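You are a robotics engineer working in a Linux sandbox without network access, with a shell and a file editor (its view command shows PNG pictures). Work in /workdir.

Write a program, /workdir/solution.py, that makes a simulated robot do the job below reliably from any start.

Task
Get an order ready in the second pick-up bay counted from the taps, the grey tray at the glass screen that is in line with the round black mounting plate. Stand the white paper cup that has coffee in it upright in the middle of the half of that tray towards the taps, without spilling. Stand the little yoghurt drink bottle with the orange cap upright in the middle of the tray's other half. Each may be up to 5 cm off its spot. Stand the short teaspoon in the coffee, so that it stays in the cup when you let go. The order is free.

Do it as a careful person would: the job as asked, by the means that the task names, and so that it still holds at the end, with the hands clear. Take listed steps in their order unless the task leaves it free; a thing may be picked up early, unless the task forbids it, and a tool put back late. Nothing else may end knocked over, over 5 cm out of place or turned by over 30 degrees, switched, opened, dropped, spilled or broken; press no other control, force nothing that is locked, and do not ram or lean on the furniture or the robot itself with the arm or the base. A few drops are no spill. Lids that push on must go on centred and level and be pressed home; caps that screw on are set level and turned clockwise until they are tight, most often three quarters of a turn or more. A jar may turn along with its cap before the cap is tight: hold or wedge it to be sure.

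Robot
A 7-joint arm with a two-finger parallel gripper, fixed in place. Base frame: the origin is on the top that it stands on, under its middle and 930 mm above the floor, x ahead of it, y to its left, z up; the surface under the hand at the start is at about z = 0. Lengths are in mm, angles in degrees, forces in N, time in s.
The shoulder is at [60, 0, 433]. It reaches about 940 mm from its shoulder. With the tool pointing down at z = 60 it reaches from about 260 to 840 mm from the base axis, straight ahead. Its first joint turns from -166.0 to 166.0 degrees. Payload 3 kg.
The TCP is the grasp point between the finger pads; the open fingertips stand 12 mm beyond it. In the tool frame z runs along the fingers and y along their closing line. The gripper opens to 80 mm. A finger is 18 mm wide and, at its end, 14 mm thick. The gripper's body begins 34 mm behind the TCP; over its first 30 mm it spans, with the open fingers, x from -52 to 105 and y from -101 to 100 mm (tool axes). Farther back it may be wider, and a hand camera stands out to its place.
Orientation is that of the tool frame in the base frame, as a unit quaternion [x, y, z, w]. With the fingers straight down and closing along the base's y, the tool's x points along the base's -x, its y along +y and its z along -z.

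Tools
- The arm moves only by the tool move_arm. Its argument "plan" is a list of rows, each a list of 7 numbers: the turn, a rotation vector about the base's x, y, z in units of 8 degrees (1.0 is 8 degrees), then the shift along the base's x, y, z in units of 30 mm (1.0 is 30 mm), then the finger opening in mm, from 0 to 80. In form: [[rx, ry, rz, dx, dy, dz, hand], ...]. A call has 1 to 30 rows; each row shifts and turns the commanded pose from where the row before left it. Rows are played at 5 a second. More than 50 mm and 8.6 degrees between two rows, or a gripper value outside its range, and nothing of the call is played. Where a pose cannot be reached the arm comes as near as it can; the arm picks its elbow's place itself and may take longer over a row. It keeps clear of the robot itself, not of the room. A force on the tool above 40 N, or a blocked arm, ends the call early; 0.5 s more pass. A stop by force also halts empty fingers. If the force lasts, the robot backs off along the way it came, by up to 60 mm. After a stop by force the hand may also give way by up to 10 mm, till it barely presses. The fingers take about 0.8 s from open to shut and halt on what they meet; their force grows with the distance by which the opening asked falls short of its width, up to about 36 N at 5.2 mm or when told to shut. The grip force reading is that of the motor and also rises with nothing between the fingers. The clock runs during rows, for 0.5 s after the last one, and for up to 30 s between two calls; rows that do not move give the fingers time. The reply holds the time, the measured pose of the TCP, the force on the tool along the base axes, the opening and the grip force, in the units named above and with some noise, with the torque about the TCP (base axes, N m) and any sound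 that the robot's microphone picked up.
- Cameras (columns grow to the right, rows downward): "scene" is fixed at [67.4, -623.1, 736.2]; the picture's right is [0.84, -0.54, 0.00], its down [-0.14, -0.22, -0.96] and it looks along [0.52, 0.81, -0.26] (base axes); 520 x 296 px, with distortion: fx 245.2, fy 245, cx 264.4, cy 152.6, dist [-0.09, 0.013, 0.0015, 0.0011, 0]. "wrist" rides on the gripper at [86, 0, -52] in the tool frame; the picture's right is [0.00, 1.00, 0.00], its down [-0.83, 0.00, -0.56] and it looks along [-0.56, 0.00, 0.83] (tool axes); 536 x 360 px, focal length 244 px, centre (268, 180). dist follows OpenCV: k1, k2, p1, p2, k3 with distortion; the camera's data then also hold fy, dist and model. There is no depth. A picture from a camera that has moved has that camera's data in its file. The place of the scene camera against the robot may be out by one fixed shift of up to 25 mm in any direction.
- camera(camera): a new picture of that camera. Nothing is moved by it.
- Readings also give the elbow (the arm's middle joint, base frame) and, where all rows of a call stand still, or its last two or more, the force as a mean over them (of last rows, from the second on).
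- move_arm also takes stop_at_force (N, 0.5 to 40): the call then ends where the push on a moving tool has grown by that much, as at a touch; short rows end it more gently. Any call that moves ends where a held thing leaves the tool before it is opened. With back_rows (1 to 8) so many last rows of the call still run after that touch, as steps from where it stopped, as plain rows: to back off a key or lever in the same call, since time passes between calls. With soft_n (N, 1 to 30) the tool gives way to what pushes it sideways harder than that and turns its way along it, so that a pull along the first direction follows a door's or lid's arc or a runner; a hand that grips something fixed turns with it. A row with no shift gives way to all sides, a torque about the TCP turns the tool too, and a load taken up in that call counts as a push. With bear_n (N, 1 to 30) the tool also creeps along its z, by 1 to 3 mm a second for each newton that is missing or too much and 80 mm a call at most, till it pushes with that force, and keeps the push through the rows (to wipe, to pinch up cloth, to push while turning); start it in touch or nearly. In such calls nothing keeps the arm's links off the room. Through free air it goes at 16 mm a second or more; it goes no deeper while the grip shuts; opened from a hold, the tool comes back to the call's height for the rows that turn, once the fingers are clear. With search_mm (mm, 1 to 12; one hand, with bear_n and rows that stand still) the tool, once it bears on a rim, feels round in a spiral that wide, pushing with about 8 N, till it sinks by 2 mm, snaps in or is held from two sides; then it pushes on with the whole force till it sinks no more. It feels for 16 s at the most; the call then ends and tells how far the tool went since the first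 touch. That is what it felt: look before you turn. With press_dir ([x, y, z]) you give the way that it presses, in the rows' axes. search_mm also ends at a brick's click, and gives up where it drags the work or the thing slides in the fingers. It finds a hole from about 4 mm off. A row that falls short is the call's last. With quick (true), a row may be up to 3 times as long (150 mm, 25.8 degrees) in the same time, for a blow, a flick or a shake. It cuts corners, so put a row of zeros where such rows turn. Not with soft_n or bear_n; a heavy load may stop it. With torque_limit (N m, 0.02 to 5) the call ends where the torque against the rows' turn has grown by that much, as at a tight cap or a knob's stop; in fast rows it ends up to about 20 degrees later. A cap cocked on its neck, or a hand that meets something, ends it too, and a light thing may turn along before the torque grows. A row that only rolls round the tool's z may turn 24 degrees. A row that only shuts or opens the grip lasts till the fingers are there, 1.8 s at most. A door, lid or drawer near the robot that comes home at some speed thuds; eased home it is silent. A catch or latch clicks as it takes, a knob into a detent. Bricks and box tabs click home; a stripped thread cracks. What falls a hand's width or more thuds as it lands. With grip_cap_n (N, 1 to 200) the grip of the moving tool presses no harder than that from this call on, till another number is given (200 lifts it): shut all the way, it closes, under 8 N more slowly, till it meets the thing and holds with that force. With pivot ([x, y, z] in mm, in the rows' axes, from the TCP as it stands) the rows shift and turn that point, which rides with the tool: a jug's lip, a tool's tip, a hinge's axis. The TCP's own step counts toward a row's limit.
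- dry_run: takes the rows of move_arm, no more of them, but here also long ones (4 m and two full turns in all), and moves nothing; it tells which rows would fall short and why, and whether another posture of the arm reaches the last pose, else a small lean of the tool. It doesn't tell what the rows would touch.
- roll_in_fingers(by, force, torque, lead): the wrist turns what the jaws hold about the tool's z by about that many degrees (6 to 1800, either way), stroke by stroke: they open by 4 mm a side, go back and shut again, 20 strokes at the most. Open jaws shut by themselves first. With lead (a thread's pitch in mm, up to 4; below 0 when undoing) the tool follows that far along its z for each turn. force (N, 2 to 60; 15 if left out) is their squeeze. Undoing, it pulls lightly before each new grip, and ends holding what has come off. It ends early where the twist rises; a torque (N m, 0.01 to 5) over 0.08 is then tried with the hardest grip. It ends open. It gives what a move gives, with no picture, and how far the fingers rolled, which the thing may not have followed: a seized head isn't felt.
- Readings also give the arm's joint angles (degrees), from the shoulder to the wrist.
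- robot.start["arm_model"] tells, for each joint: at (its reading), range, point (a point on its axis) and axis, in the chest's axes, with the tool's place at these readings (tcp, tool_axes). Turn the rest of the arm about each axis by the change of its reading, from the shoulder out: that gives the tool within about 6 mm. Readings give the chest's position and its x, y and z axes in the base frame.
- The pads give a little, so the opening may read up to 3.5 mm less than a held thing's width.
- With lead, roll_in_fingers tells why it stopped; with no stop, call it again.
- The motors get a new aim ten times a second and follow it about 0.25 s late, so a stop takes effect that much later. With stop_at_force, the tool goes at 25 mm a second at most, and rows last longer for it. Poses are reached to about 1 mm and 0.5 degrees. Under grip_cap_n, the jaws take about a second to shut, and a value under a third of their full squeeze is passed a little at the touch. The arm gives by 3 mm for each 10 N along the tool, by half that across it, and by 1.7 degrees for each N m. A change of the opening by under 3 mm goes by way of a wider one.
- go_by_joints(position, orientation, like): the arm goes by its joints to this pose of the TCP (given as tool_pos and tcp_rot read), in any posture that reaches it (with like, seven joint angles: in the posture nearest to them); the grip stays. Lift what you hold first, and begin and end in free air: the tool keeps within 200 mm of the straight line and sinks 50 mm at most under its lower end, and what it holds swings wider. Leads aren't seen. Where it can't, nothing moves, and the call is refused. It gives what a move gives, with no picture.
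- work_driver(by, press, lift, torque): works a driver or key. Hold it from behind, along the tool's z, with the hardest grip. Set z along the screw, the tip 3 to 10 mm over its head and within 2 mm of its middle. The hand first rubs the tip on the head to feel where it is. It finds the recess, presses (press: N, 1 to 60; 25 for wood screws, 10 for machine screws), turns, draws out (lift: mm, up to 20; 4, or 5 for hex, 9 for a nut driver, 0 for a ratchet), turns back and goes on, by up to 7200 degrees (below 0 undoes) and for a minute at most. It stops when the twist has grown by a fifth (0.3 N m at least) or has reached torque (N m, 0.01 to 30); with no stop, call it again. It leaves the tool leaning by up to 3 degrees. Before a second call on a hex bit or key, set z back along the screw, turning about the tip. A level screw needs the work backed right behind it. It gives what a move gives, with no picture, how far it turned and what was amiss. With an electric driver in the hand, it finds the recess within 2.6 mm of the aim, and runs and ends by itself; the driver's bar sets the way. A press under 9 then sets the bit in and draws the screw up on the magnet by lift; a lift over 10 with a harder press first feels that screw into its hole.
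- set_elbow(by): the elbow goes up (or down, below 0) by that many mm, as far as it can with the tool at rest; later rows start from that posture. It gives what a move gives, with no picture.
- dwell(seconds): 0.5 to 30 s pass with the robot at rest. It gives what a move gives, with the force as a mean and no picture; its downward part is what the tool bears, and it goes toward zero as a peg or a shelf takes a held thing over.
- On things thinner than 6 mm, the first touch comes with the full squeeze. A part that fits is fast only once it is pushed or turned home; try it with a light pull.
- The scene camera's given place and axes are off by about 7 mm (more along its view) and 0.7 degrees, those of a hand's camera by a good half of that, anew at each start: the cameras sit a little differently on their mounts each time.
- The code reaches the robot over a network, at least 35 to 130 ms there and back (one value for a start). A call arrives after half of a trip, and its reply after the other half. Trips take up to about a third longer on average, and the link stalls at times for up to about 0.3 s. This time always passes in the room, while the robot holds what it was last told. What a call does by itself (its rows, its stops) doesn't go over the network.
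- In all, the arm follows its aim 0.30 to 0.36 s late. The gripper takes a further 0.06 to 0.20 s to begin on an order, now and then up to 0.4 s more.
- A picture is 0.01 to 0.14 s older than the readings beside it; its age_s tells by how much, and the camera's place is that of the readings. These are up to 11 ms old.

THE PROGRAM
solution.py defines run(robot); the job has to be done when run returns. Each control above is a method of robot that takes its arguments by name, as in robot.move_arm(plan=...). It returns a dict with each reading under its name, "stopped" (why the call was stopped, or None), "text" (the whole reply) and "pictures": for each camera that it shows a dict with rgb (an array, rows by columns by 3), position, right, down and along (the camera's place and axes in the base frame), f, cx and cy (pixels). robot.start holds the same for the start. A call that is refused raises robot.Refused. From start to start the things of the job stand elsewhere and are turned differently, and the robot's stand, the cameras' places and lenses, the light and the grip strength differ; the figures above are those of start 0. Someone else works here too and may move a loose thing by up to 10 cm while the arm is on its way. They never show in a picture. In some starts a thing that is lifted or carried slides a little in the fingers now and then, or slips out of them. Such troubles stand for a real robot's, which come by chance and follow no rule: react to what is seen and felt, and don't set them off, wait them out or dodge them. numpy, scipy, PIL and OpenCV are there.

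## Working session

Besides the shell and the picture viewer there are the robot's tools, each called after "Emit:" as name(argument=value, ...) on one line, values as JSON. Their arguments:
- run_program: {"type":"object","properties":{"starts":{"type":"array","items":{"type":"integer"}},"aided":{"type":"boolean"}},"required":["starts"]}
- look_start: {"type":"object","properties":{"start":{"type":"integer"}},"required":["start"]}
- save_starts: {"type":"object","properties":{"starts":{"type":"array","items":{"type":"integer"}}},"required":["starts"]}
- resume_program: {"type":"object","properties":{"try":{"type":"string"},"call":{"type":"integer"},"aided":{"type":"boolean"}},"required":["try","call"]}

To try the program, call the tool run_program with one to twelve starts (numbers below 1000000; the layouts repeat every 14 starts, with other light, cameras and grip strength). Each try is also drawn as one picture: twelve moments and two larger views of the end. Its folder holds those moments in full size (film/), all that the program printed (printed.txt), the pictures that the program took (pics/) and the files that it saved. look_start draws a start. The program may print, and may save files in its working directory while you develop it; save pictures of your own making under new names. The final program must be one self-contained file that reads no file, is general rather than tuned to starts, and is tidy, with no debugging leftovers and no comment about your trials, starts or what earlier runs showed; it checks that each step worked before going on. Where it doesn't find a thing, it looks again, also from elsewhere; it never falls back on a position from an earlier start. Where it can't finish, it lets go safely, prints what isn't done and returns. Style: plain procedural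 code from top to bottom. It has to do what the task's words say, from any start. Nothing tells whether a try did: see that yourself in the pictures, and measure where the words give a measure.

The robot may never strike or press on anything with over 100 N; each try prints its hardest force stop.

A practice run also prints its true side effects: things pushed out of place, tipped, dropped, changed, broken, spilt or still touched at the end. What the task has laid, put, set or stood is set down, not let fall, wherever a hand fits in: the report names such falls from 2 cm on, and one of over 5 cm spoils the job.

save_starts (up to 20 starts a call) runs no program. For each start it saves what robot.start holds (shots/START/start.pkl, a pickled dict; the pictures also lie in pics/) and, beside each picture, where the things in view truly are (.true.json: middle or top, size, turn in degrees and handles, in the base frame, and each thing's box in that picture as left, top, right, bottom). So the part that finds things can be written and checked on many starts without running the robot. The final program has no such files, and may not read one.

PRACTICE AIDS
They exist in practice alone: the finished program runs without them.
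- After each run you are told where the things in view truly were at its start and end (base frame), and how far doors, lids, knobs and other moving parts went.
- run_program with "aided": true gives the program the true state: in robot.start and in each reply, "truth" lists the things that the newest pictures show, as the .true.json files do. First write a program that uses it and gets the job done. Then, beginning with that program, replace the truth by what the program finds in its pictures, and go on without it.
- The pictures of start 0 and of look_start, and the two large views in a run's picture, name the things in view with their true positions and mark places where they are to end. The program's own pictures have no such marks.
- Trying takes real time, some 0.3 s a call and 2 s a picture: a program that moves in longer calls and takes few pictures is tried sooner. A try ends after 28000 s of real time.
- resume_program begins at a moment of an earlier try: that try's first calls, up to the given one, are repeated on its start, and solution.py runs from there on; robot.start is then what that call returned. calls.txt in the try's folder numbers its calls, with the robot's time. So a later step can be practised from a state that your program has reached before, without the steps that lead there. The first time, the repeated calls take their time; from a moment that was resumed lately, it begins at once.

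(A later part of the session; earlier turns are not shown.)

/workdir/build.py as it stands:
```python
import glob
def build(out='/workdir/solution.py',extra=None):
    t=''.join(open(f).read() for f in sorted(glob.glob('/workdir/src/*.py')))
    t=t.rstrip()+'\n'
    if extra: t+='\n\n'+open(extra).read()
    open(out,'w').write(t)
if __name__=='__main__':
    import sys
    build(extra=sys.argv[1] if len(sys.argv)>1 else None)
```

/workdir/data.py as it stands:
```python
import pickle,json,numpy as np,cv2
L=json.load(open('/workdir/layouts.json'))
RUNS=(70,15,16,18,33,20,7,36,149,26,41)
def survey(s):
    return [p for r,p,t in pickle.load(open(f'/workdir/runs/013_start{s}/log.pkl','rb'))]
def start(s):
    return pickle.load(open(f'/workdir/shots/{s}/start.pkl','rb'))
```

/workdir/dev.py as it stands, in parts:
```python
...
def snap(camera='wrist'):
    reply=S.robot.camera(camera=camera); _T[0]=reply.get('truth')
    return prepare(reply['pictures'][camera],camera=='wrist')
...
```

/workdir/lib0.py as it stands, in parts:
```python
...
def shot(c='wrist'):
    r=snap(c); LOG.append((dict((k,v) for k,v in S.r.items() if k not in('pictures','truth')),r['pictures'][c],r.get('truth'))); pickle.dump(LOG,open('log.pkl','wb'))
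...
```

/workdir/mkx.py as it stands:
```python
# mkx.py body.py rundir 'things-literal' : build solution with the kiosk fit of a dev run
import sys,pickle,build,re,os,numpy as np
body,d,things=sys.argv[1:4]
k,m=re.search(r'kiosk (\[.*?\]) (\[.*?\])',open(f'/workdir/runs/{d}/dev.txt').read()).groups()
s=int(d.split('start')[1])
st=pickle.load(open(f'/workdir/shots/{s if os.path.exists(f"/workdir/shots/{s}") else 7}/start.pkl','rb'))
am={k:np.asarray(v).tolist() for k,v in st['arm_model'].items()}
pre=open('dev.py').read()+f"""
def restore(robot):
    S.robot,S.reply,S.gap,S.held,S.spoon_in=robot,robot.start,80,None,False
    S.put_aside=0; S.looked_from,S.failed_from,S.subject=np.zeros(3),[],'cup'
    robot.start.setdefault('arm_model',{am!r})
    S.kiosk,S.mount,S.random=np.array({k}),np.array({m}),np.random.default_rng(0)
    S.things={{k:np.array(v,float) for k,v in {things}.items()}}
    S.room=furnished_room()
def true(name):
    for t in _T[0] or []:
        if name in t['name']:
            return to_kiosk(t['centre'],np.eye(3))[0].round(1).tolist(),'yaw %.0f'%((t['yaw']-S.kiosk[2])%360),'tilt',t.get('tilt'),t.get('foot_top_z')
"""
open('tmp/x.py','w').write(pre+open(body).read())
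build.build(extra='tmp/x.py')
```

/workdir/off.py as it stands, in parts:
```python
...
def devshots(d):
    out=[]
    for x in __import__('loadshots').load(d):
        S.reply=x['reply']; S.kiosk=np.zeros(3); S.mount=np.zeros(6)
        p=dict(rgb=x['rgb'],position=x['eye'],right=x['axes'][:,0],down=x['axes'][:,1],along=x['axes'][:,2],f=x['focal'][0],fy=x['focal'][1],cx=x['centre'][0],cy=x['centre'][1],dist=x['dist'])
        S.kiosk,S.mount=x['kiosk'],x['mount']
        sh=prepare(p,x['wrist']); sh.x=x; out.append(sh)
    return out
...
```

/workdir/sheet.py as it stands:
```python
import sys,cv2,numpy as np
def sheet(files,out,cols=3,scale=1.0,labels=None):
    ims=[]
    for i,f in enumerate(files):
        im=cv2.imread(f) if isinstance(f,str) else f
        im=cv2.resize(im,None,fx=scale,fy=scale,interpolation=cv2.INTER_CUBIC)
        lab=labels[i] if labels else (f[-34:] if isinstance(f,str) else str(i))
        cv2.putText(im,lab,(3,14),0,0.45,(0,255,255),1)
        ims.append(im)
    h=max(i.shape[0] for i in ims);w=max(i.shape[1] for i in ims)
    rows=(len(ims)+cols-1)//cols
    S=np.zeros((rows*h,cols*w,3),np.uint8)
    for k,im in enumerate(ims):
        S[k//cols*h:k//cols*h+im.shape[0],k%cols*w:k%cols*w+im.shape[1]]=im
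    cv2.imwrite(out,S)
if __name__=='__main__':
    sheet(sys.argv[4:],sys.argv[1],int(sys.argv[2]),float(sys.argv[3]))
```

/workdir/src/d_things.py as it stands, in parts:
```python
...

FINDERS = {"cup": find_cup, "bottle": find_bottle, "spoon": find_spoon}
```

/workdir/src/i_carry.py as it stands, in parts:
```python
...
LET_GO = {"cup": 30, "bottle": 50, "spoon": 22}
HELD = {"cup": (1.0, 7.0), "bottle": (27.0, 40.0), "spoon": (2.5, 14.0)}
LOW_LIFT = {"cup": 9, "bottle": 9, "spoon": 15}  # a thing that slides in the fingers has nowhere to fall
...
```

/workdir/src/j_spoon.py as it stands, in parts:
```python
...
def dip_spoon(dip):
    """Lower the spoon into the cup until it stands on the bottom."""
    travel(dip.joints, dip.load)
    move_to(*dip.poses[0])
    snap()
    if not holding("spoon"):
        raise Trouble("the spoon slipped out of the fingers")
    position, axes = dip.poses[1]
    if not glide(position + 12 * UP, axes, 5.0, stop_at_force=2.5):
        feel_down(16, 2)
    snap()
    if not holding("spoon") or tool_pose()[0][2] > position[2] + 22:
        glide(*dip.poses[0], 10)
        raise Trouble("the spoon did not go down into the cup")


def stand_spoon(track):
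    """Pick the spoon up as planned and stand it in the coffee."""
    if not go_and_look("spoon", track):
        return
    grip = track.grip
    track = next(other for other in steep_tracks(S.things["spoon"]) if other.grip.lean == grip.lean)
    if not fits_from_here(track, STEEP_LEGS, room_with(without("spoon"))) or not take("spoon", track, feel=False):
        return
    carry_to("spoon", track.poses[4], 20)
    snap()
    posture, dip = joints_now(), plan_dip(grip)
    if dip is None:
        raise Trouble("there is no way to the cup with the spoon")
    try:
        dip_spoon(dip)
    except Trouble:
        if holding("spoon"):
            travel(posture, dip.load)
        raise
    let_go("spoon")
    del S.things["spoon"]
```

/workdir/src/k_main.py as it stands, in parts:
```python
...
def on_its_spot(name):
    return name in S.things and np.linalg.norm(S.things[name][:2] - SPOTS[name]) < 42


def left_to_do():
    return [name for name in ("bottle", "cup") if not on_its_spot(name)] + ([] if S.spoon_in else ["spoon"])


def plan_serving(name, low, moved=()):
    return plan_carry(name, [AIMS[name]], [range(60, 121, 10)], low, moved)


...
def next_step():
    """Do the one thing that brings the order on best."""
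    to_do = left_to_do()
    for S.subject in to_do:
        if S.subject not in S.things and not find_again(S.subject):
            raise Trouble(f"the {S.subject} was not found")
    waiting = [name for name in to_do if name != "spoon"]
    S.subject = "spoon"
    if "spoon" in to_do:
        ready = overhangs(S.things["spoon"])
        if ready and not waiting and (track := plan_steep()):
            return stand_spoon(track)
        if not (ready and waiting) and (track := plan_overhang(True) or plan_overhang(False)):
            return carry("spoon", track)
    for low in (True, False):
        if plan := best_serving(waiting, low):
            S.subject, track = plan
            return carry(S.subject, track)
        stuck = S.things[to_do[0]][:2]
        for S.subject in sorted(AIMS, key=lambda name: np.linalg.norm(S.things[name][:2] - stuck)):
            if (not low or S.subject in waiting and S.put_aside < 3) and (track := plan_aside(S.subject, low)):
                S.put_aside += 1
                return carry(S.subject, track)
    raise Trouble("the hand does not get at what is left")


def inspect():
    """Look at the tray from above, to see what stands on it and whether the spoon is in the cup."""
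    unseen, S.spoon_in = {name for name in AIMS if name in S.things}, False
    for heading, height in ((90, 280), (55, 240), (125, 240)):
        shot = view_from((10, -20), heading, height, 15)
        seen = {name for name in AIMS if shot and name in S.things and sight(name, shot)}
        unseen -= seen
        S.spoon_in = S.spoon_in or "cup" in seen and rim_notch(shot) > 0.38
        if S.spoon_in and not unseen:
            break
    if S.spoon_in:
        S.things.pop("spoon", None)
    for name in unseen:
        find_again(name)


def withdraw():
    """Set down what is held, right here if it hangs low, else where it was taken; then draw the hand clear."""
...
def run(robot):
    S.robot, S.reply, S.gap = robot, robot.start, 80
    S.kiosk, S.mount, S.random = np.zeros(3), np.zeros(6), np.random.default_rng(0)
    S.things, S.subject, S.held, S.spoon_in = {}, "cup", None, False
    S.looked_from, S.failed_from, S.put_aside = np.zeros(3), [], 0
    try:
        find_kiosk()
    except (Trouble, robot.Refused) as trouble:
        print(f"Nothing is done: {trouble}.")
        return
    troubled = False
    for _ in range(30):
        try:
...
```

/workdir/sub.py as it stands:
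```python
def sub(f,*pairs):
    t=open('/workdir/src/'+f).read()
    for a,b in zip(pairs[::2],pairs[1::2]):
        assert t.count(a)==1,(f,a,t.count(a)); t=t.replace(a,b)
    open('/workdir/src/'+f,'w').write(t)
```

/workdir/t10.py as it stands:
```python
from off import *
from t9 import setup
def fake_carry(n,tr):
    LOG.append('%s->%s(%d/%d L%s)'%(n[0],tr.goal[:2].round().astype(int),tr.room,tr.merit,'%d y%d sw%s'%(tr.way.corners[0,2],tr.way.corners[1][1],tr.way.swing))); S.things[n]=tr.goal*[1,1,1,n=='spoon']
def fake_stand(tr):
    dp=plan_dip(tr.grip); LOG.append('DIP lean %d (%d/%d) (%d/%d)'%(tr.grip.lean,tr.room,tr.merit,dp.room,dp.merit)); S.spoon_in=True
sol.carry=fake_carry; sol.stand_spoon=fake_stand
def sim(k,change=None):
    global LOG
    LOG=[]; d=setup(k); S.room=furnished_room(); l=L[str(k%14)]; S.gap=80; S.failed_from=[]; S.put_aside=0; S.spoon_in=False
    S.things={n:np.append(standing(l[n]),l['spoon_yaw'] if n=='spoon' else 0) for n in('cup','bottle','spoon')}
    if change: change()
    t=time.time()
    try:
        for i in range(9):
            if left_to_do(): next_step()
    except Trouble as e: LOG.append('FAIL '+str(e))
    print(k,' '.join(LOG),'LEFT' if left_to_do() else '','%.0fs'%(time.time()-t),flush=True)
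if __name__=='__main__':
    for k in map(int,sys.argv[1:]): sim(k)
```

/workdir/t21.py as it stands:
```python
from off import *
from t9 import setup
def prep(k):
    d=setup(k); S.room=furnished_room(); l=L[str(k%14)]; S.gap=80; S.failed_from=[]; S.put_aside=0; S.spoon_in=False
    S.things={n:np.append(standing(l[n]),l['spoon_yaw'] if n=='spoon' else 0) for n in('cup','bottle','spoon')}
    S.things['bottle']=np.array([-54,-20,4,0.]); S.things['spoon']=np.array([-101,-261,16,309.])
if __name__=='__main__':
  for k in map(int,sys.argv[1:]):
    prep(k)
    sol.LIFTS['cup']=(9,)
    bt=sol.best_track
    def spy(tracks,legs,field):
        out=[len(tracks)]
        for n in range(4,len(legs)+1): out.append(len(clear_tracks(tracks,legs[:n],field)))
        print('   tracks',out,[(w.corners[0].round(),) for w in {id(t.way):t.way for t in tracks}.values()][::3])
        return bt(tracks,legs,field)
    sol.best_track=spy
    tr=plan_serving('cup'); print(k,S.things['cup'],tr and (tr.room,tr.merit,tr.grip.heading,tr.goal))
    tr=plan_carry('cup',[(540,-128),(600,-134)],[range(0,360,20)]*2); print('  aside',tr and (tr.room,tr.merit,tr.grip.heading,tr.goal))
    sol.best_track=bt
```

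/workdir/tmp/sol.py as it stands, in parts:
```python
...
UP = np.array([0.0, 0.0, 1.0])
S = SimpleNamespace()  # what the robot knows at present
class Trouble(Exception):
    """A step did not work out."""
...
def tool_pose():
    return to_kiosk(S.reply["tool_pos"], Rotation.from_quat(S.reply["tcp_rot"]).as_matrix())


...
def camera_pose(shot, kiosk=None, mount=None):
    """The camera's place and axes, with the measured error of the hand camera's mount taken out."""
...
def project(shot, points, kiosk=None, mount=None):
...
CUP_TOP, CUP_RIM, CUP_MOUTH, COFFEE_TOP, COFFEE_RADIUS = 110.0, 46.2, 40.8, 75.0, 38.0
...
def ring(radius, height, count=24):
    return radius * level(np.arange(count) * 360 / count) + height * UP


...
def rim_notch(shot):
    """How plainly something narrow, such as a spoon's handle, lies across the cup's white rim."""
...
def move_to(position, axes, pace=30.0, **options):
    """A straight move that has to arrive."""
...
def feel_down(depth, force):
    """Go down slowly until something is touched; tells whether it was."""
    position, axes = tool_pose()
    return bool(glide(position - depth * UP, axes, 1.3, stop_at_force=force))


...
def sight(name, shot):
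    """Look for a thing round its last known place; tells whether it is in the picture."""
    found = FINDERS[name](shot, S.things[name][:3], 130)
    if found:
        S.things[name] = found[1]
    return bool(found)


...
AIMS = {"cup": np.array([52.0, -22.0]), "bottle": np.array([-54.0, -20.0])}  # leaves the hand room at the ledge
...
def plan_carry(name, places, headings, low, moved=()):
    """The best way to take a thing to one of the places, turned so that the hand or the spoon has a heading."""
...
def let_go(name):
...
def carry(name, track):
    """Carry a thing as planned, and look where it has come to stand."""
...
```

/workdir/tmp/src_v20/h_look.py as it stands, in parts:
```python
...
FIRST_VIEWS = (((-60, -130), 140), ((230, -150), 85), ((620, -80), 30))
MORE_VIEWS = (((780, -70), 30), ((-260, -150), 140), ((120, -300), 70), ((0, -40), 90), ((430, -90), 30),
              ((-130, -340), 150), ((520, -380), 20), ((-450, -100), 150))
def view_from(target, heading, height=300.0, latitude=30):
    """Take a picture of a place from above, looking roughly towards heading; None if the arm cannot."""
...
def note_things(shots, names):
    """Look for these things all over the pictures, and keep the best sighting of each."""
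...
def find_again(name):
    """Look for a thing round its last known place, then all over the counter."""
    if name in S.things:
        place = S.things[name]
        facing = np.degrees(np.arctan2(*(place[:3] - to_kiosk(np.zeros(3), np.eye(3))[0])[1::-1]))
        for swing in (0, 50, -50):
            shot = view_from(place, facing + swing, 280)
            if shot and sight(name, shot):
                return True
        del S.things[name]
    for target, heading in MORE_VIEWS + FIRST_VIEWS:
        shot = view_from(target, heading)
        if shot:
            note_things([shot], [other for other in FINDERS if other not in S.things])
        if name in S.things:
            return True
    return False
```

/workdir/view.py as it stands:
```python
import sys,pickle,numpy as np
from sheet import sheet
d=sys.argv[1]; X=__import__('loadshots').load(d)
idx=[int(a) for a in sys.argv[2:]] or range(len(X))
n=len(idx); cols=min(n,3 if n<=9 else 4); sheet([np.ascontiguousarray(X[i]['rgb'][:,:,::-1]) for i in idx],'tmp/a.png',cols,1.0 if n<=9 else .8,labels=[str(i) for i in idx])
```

Emit:
resume_program(try="020_start33", call=104, aided=true)

```text
start 33: the program ran to its end; ended at 230 s after 21 calls; force stops 0; side effects: none; picture: runs/029_start33/film.png
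truly, at the start (base frame, mm): large paper cup middle [901.0, -61.0, 55.0], turned -125.0 degrees; second pick-up bay top [436.0, 547.0, 4.0], turned 135.0 degrees; yoghurt drink middle [611.0, 171.0, 52.0], turned -81.0 degrees; teaspoon middle [256.0, 512.0, 7.0], turned 101.0 degrees; clear plastic cup middle [474.0, 146.0, 85.0], turned -135.0 degrees; clear plastic cup middle [474.0, 146.0, 77.0], turned -68.0 degrees; clear plastic cup middle [474.0, 146.0, 69.0], turned 0.0 degrees; clear plastic cup middle [474.0, 146.0, 61.0], turned 67.0 degrees; lid middle [611.0, 171.0, 102.0], turned -81.0 degrees
truly, at the end (base frame, mm): large paper cup middle [453.0, 495.0, 59.0], turned -72.0 degrees; yoghurt drink middle [384.0, 572.0, 56.0], turned 141.0 degrees; teaspoon middle [454.0, 517.0, 77.0], turned -90.0 degrees; lid middle [384.0, 572.0, 106.0], turned 141.0 degrees; second hatch shutter middle [498.0, 609.0, 79.0], slid to 0.0 (shut 0.0, open 158.0); small paper cup middle [18.0, 578.0, 79.0], turned 135.0 degrees
truly, parts that move: second hatch shutter slides from 0 (shut) to 158 (open) mm: 0 at the start, 0 to 0 on the way, 0 at the end
1.5 ([56.4, -10.0, 212.0], 'yaw 256', 'tilt', 91, [141.0, 283.0])
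True 0.18626595 ([36.0, -6.3, 77.0], 'yaw 315', 'tilt', 72, [7.0, 147.0])
True 0.19731522 ([36.0, -6.3, 77.0], 'yaw 315', 'tilt', 72, [7.0, 147.0])
True 0.115624905 ([36.0, -6.3, 77.0], 'yaw 315', 'tilt', 72, [7.0, 147.0])
True 0.17602396 ([36.0, -6.3, 77.0], 'yaw 315', 'tilt', 72, [7.0, 147.0])
True 0.45469475 ([36.0, -6.3, 77.0], 'yaw 315', 'tilt', 72, [7.0, 147.0])
```

```bash
cd /workdir; cat runs/029_start33/printed.txt; python3 view.py 029_start33
```

```text
1.5 ([56.4, -10.0, 212.0], 'yaw 256', 'tilt', 91, [141.0, 283.0])
True 0.18626595 ([36.0, -6.3, 77.0], 'yaw 315', 'tilt', 72, [7.0, 147.0])
True 0.19731522 ([36.0, -6.3, 77.0], 'yaw 315', 'tilt', 72, [7.0, 147.0])
True 0.115624905 ([36.0, -6.3, 77.0], 'yaw 315', 'tilt', 72, [7.0, 147.0])
True 0.17602396 ([36.0, -6.3, 77.0], 'yaw 315', 'tilt', 72, [7.0, 147.0])
True 0.45469475 ([36.0, -6.3, 77.0], 'yaw 315', 'tilt', 72, [7.0, 147.0])
```

View /workdir/tmp/a.png

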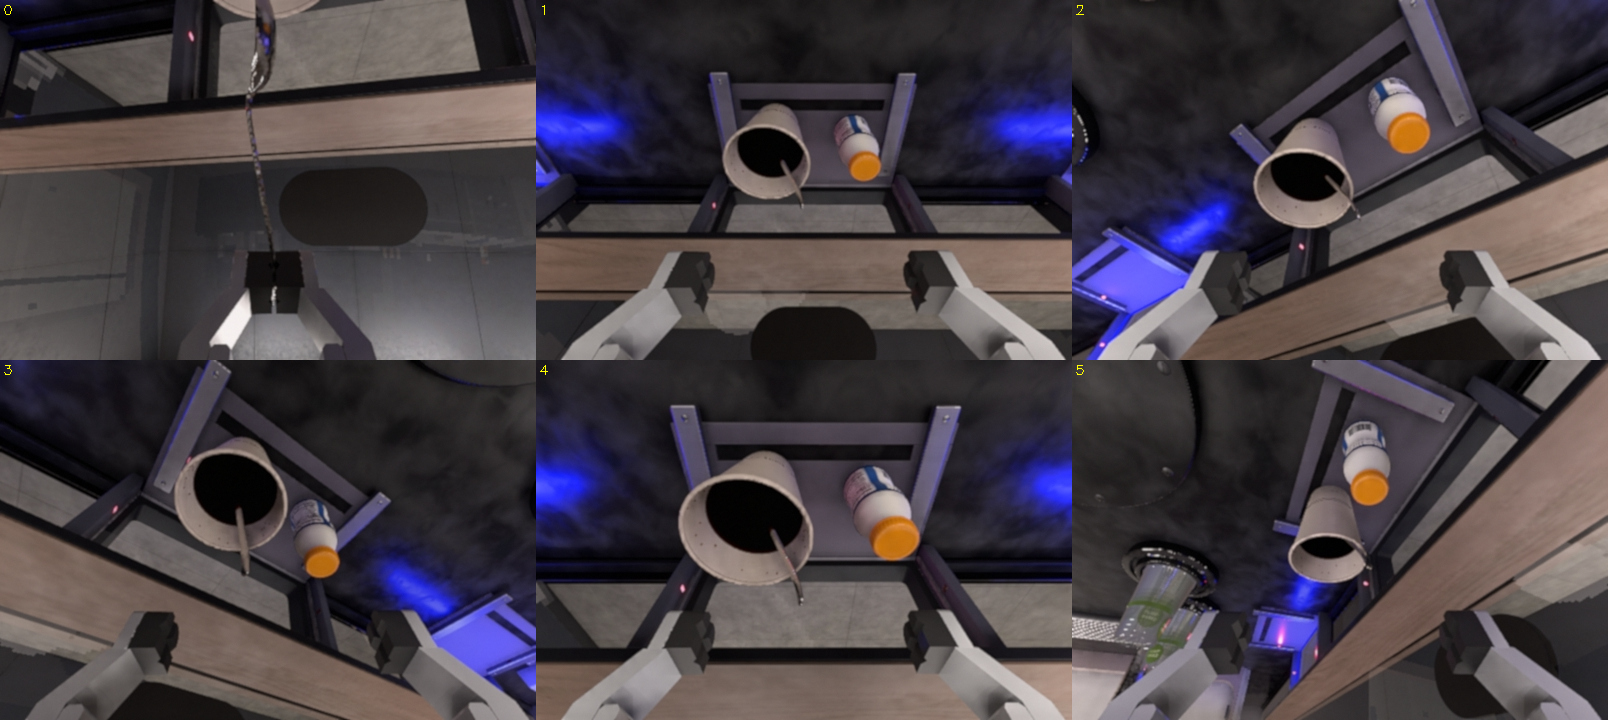

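```bash
cd /workdir; cat t19.py; sed -n '30,60p' off.py; cat > t23.py <<'E'
from off import *
def coffee_streak(shot):
    place=S.things['cup'][:3]
    masks=np.zeros((2,)+shot.light.shape,np.uint8)
    for mask,radius,height in zip(masks,(COFFEE_RADIUS-5,CUP_MOUTH-5),(COFFEE_TOP,CUP_TOP)):
        cv2.fillConvexPoly(mask,np.round(project(shot,place+ring(radius,height))).astype(np.int32),1)
    coffee=(masks.all(0)&(shot.clear>0.99)).astype(np.uint8)
    if coffee.sum()<300: return 0,0
    bright=(shot.light>np.median(shot.light[coffee>0])+0.7)&(coffee>0)
    depth=cv2.distanceTransform(coffee,cv2.DIST_L2,3)*np.linalg.norm(camera_pose(shot)[0]-place-COFFEE_TOP*UP)/shot.focal[0]
    count,labels=cv2.connectedComponents(bright.astype(np.uint8))
    return max([0]+[depth[labels==k].max() for k in range(1,count) if depth[labels==k].min()<2]),coffee.sum()
for d in sys.argv[1:]:
    X=devshots(d); lines=open(f'runs/{d}/dev.txt').read().split('\n')
    dip=[i for i,l in enumerate(lines) if ' dip ' in l]
    first=0 if d.startswith('029') else (min([int(l.split()[-1]) for l in lines[dip[-1]:] if ' snap ' in l][2:]+[999]) if dip else 999)
    a=[];b=[]
    for i,x in enumerate(X):
        sh=x[0] if isinstance(x,tuple) else x
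        S.kiosk,S.mount,S.things=sh.rec['kiosk'],sh.rec['mount'],dict(sh.rec['things'])
        if not sh.wrist or 'cup' not in S.things or sh.rec['held']: continue
        if np.linalg.norm(camera_pose(sh)[0]-S.things['cup'][:3])>480 or not sight('cup',sh): continue
        (b if i>=first else a).append('%d:%.0f/%.2f'%(i,coffee_streak(sh)[0],rim_notch(sh)))
    print(d,'EMPTY',' '.join(a),'| SPOON',' '.join(b))
E
```

```text
from off import *
A=tool_axes(90,52); print(way_in(np.zeros(3),A)[0][1]-tool_axes(90,28))
for d in sys.argv[1:]:
    shs=devshots(d); l=L[str(int(d.split('start')[1])%14)]
    for name in ('bottle','cup','spoon'):
        print(d[4:],name,end=': ')
        for i,sh in enumerate(shs):
            use(sh)
            if name=='spoon':
                if 'cup' in S.things and (r:=find_cup(sh,S.things['cup'][:3],130)):
                    S.things['cup']=r[1]; print(i,'%.2f'%rim_notch(sh),end=' | ')
                continue
            if name not in S.things: S.things[name]=np.append(standing(l[name]),0)
            r=FINDERS[name](sh,S.things[name][:3],130)
            if r:
                e=r[1][:2]-l[name][:2]
                if np.hypot(*e)>30: e=r[1][:2]-AIMS[name]
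                print(i,'%.2f %.0f,%.0f'%(r[0],*e),end=' | ')
        print()
    out=[]
    for x in __import__('loadshots').load(d):
        S.reply=x['reply']; S.kiosk=np.zeros(3); S.mount=np.zeros(6)
        p=dict(rgb=x['rgb'],position=x['eye'],right=x['axes'][:,0],down=x['axes'][:,1],along=x['axes'][:,2],f=x['focal'][0],fy=x['focal'][1],cx=x['centre'][0],cy=x['centre'][1],dist=x['dist'])
        S.kiosk,S.mount=x['kiosk'],x['mount']
        sh=prepare(p,x['wrist']); sh.x=x; out.append(sh)
    return out
def use(sh):
    S.kiosk,S.mount,S.things,S.reply=sh.x['kiosk'],sh.x['mount'],dict(sh.x['things']),sh.x['reply']
```

```bash
cd /workdir; sed -i 's/sh.rec/sh.x/g' t23.py; python3 t23.py $(cd runs; for d in 019_* 020_* 028_* 029_*; do [ -f $d/shots.pkl ] && echo $d; done) 2>&1 | cut -c1-330
```

```text
019_start15 EMPTY 6:0/0.05 9:0/0.07 11:0/0.07 12:0/0.09 | SPOON 18:12/0.97 19:14/1.54
019_start16 EMPTY 13:0/0.07 14:0/0.09 15:0/0.09 16:1/0.08 19:0/0.14 | SPOON 25:12/1.19 26:14/0.51
019_start31 EMPTY 13:0/0.08 15:0/0.08 16:0/0.06 | SPOON 22:14/0.63 23:15/1.48
019_start70 EMPTY 10:0/0.14 12:0/0.09 13:0/0.17 | SPOON 19:14/1.16 20:13/1.12
020_start11 EMPTY 12:0/0.07 13:0/0.07 14:2/0.11 | SPOON 20:7/0.25 21:7/0.55
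020_start149 EMPTY 9:0/0.06 10:0/0.05 11:0/0.08 | SPOON 17:16/0.67
020_start18 EMPTY 6:0/0.18 9:0/0.10 11:0/0.10 12:0/0.11 | SPOON 18:14/0.58
020_start20 EMPTY 14:0/0.04 16:0/0.07 17:0/0.07 | SPOON 23:15/1.12
020_start26 EMPTY 7:0/0.08 20:0/0.06 22:0/0.06 23:2/0.13 | SPOON 29:13/1.04
020_start41 EMPTY 3:0/0.12 18:0/0.09 19:0/0.07 20:0/0.10 | SPOON 26:11/0.41
020_start7 EMPTY 9:1/0.09 11:0/0.07 12:0/0.09 | SPOON 18:13/0.42
020_start94 EMPTY 9:0/0.08 11:0/0.08 12:0/0.07 | SPOON 18:13/0.34 19:14/0.16 20:13/0.63
028_start36 EMPTY 0:0/0.08 1:0/0.06 2:0/0.08 3:0/0.04 4:0/0.23 5:0/0.05 6:0/0.04 7:5/0.11 8:0/0.03 9:0/0.05 10:0/0.21 11:0/0.07 12:0/0.04 13:5/0.07 15:0/0.06 16:0/0.04 17:0/0.13 19:1/0.04 20:0/0.05 21:5/0.06 23:0/0.05 24:0/0.09 25:0/0.15 26:0/0.05 27:0/0.07 28:4/0.08 29:0/0.04 30:0/0.04 32:0/0.04 | SPOON 
029_start33 EMPTY  | SPOON 1:15/0.19 2:11/0.19 3:14/0.12 4:13/0.17 5:1/0.44
```

```bash
cd /workdir; python3 view.py 028_start36 7 13 28; python3 - <<'E'
from sub import sub
sub('d_things.py','''FINDERS = {''','''def coffee_streak(shot):
    """How far something bright, such as a spoon's handle, reaches in over the dark coffee."""
    place, discs = S.things["cup"][:3], np.zeros((2, *shot.light.shape), np.uint8)
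    for disc, radius, height in zip(discs, (COFFEE_RADIUS, CUP_MOUTH), (COFFEE_TOP, CUP_TOP)):
        cv2.fillConvexPoly(disc, np.round(project(shot, place + ring(radius - 5, height))).astype(np.int32), 1)
    coffee = discs.all(0) & (shot.clear > 0.99)
    if coffee.sum() < 300:
        return 0.0
    depth = cv2.distanceTransform(coffee.astype(np.uint8), cv2.DIST_L2, 3)
    depth *= np.linalg.norm(camera_pose(shot)[0] - place - COFFEE_TOP * UP) / shot.focal[0]
    bright = coffee & (shot.light > np.median(shot.light[coffee]) + 0.7)
    count, labels = cv2.connectedComponents(bright.astype(np.uint8))
    return max([0.0] + [depth[labels == k].max() for k in range(1, count) if depth[labels == k].min() < 2])


FINDERS = {''')
sub('k_main.py','''"cup" in seen and rim_notch(shot) > 0.38''','''"cup" in seen and (coffee_streak(shot) > 8 or rim_notch(shot) > 0.38)''')
sub('i_carry.py','''"cup": (1.0, 7.0)''','''"cup": (0.5, 7.0)''','''"spoon": (2.5, 14.0)''','''"spoon": (0.5, 14.0)''')
sub('j_spoon.py','''    move_to(*dip.poses[0])
    snap()
''','''    move_to(*dip.poses[0])
''','''        feel_down(16, 2)
    snap()
''','''        feel_down(16, 2)
''','''track.poses[4], 20)
    snap()
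''','''track.poses[4], 20)
''')
E
echo "_wrap('coffee_streak',after=lambda r,s:_say('streak %.1f'%r))" >> dev.py; grep -h "shut 0\|shut -0" runs/0*/dev.txt | head; grep -h "gap\|STOP" runs/02[2-4]_start36/printed.txt | head -20 | cut -c1-200
```

```text
180 shut 0.1 31.0 [ -60. -249.   32.]
214 shut 0.0 28.8 [ -95. -321.   33.]
178 shut 0.1 31.6 [ -61. -248.   31.]
178 shut 0.0 30.9 [ -60. -293.   29.]
178 shut 0.0 30.9 [ -61. -293.   29.]
4 t 156 #23 33.0/1.1/302 | 33.0/-1.7/301 | STOP 0.0/0.5/220
7 t 208 #37 33.1/0.0/301 | 33.1/-1.1/300 | STOP 0.1/-1.5/217
```

View /workdir/tmp/a.png

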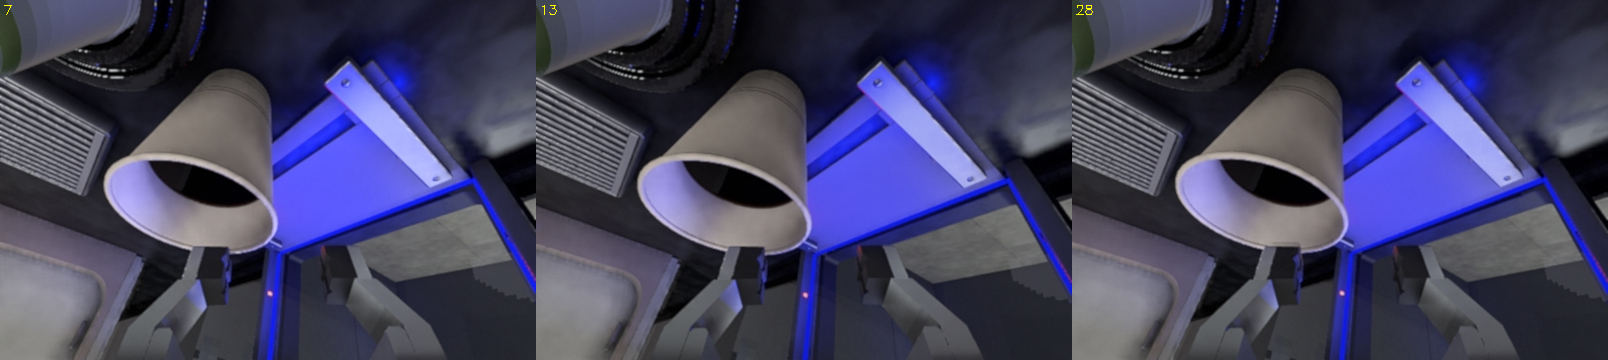

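```bash
cd /workdir; python3 - <<'E'
from sub import sub
sub('h_look.py','''        del S.things[name]
    for target, heading in MORE_VIEWS + FIRST_VIEWS:
        shot = view_from(target, heading)
        if shot:
            note_things([shot], [other for other in FINDERS if other not in S.things])
        if name in S.things:
            return True
    return False''','''        del S.things[name]
    if name in S.lost:
        return False
    for swing, height in ((0, 300), (35, 240)):
        for target, heading in MORE_VIEWS + FIRST_VIEWS:
            shot = view_from(target, heading + swing, height)
            if shot:
                note_things([shot], [other for other in FINDERS if other not in S.things])
            if name in S.things:
                return True
    print(f"The {name} is nowhere to be seen.")
    S.lost.add(name)
    return False''')
sub('k_main.py','''def plan_serving(''','''def can_be_done():
    """What is left to do, without the things that were searched for in vain."""
    missing = S.lost - set(S.things)
    return [name for name in left_to_do() if name not in missing and not (name == "spoon" and "cup" in missing)]


def plan_serving(''',
'''    to_do = left_to_do()
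    for S.subject in to_do:
        if S.subject not in S.things and not find_again(S.subject):
            raise Trouble(f"the {S.subject} was not found")
''','''    to_do = can_be_done()
    for S.subject in to_do:
        if S.subject not in S.things:
            return find_again(S.subject)
''',
'''sorted(AIMS, key=lambda name''','''sorted(set(AIMS) & set(S.things), key=lambda name''',
'''    S.looked_from, S.failed_from, S.put_aside = np.zeros(3), [], 0''','''    S.looked_from, S.failed_from, S.put_aside, S.lost = np.zeros(3), [], 0, set()''',
'''            if left_to_do():
                next_step()
                if "spoon" not in S.things and all(on_its_spot(name) for name in AIMS):
                    inspect()
            if not left_to_do():
                print("The order is ready.")
                return
''','''            if can_be_done():
                next_step()
                if "spoon" not in S.things and on_its_spot("cup"):
                    inspect()
            if not left_to_do():
                print("The order is ready.")
                return
            if not can_be_done():
                break
''')
E
sed -i 's/S.put_aside=0;/S.put_aside=0; S.lost=set();/' t10.py t21.py mkx.py
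cat > x7.py <<'E'
def run(robot):
    restore(robot); S.gap=0
    let_go('bottle')
    S.things['bottle']=np.array([239,-54,0,0.])
    troubled=False
    for c in range(16):
        try:
            if troubled:
                withdraw()
                shot=view_from(S.things['bottle'],90,280)
                if not sight('bottle',shot): print('fell',true('yoghurt')); return
            troubled=False
            tr=plan_carry('bottle',[(220,-128)],[range(0,360,20)],True) if on_its_spot('bottle') else plan_serving('bottle',True)
            carry('bottle',tr)
        except Trouble as e:
            print(c,'t %.0f'%S.reply['time_s'],str(e)[:90],tool_pose()[0]); troubled=True; snap()
    withdraw()
E
python3 mkx.py x7.py 020_start36 "{'cup':[704,-124,0,0],'spoon':[-106,-256,16,309]}"
```

```text
(no output)
```

Emit:
resume_program(try="020_start36", call=44)

```text
start 36: the program ran to its end; ended at 952 s after 364 calls; force stops 0; side effects: none; picture: runs/030_start36/film.png
truly, at the start (base frame, mm): large paper cup middle [880.0, -74.0, 55.0], turned -30.0 degrees; second pick-up bay top [471.0, 512.0, 4.0], turned 135.0 degrees; yoghurt drink middle [601.0, 303.0, 52.0], turned -56.0 degrees; teaspoon middle [209.0, 477.0, 7.0], turned -47.0 degrees; small paper cup middle [54.0, 543.0, 79.0], turned 135.0 degrees; small paper cup middle [-68.0, 419.0, 79.0], turned -158.0 degrees; small paper cup middle [-68.0, 419.0, 71.0], turned -90.0 degrees; clear plastic cup middle [509.0, 110.0, 85.0], turned -135.0 degrees; lid middle [601.0, 303.0, 102.0], turned -56.0 degrees; clear plastic cup middle [509.0, 110.0, 77.0], turned -68.0 degrees; clear plastic cup middle [509.0, 110.0, 69.0], turned 0.0 degrees; clear plastic cup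 middle [509.0, 110.0, 61.0], turned 67.0 degrees; second hatch shutter middle [533.0, 573.0, 79.0], slid to 0.0 (shut 0.0, open 158.0)
truly, at the end (base frame, mm): 
truly, parts that move: second hatch shutter slides from 0 (shut) to 158 (open) mm: 0 at the start, 0 to 0 on the way, 0 at the end
3 t 289 the bottle could not be carried on (stopped in row 6: the force on the tool changed by as  [-24. -44. 112.]
```

```bash
cd /workdir; cat > brief.sh <<'E'
grep "shut\|  at\|feel\|STOP\|CARRY\|STEEP\|WITHDRAW\|False\|notch\|streak" runs/$1/dev.txt | cut -c1-140 | awk '{ if ($2=="CARRY"||$2=="STEEP") printf "\n%s %s %s r%s m%s: ", $1,$2,$3,$5,$7; else if ($2=="shut") printf "%s |", $3; else if ($2=="at") { match($0,/\] [0-9.]+ \[/); printf " %s", substr($0,RSTART+2,RLENGTH-4)} else if ($2=="feel") printf " feel %s %s",$3,$6; else if ($2=="STOP") printf " S"; else printf " <%s %s %s>",$2,$3,$4 }'; echo
E
sh brief.sh 030_start36
```

```text
97 CARRY bottle r18 m38: 33.1 | 33.1 33.1 33.1 33.1 33.1 32.9 S feel True 103.8]
149 CARRY bottle r18 m36: 32.9 | 33.1 33.1 33.1 33.1 33.1 33.1 S feel True 99.2]
205 CARRY bottle r16 m34: 32.8 | 32.8 32.8 32.8 32.8 32.8 32.8 S feel True 104.4]
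266 CARRY bottle r18 m36: 33.0 | 33.0 S <WITHDRAW cup > S feel True 112.5]
301 CARRY bottle r18 m42: 32.6 | 32.6 32.6 32.6 32.6 32.6 32.6 S feel True 103.8]
346 CARRY bottle r18 m36: 32.7 | 32.7 32.7 32.7 32.7 32.7 32.7 S feel True 100.2]
399 CARRY bottle r16 m36: 33.0 | 33.0 33.0 33.0 33.0 33.0 33.0 S feel True 103.8]
452 CARRY bottle r18 m36: 32.8 | 32.8 33.1 33.1 33.1 33.1 33.1 S feel True 99.2]
503 CARRY bottle r16 m36: 32.7 | 32.7 32.7 32.7 32.7 32.7 32.7 S feel True 103.2]
563 CARRY bottle r18 m36: 32.6 | 32.6 32.4 32.4 32.5 32.5 32.5 S feel True 100.3]
614 CARRY bottle r18 m32:  <sight bottle False>33.1 | 33.1 33.1 33.1 33.1 33.1 33.1 S feel True 103.8]
683 CARRY bottle r18 m39: 33.4 | 33.4 32.9 32.9 32.9 32.9 32.9 S feel True 99.7]
730 CARRY bottle r17 m34: 33.2 | 33.2 33.2 33.2 33.4 32.9 32.9 S feel True 103.2]
791 CARRY bottle r18 m36: 33.5 | 33.5 33.5 33.5 33.5 33.5 33.5 S feel True 99.0]
841 CARRY bottle r18 m32: 32.7 | 32.7 32.7 32.7 32.7 32.7 32.7 S feel True 104.1]
904 CARRY bottle r18 m39: 33.5 | 33.5 33.0 33.0 33.0 33.0 33.0 S feel True 99.2] <WITHDRAW cup >
```

```bash
cd /workdir; python3 build.py dev.py; python3 -m pyflakes solution.py 2>/dev/null | head
```

```text
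(no output)
```

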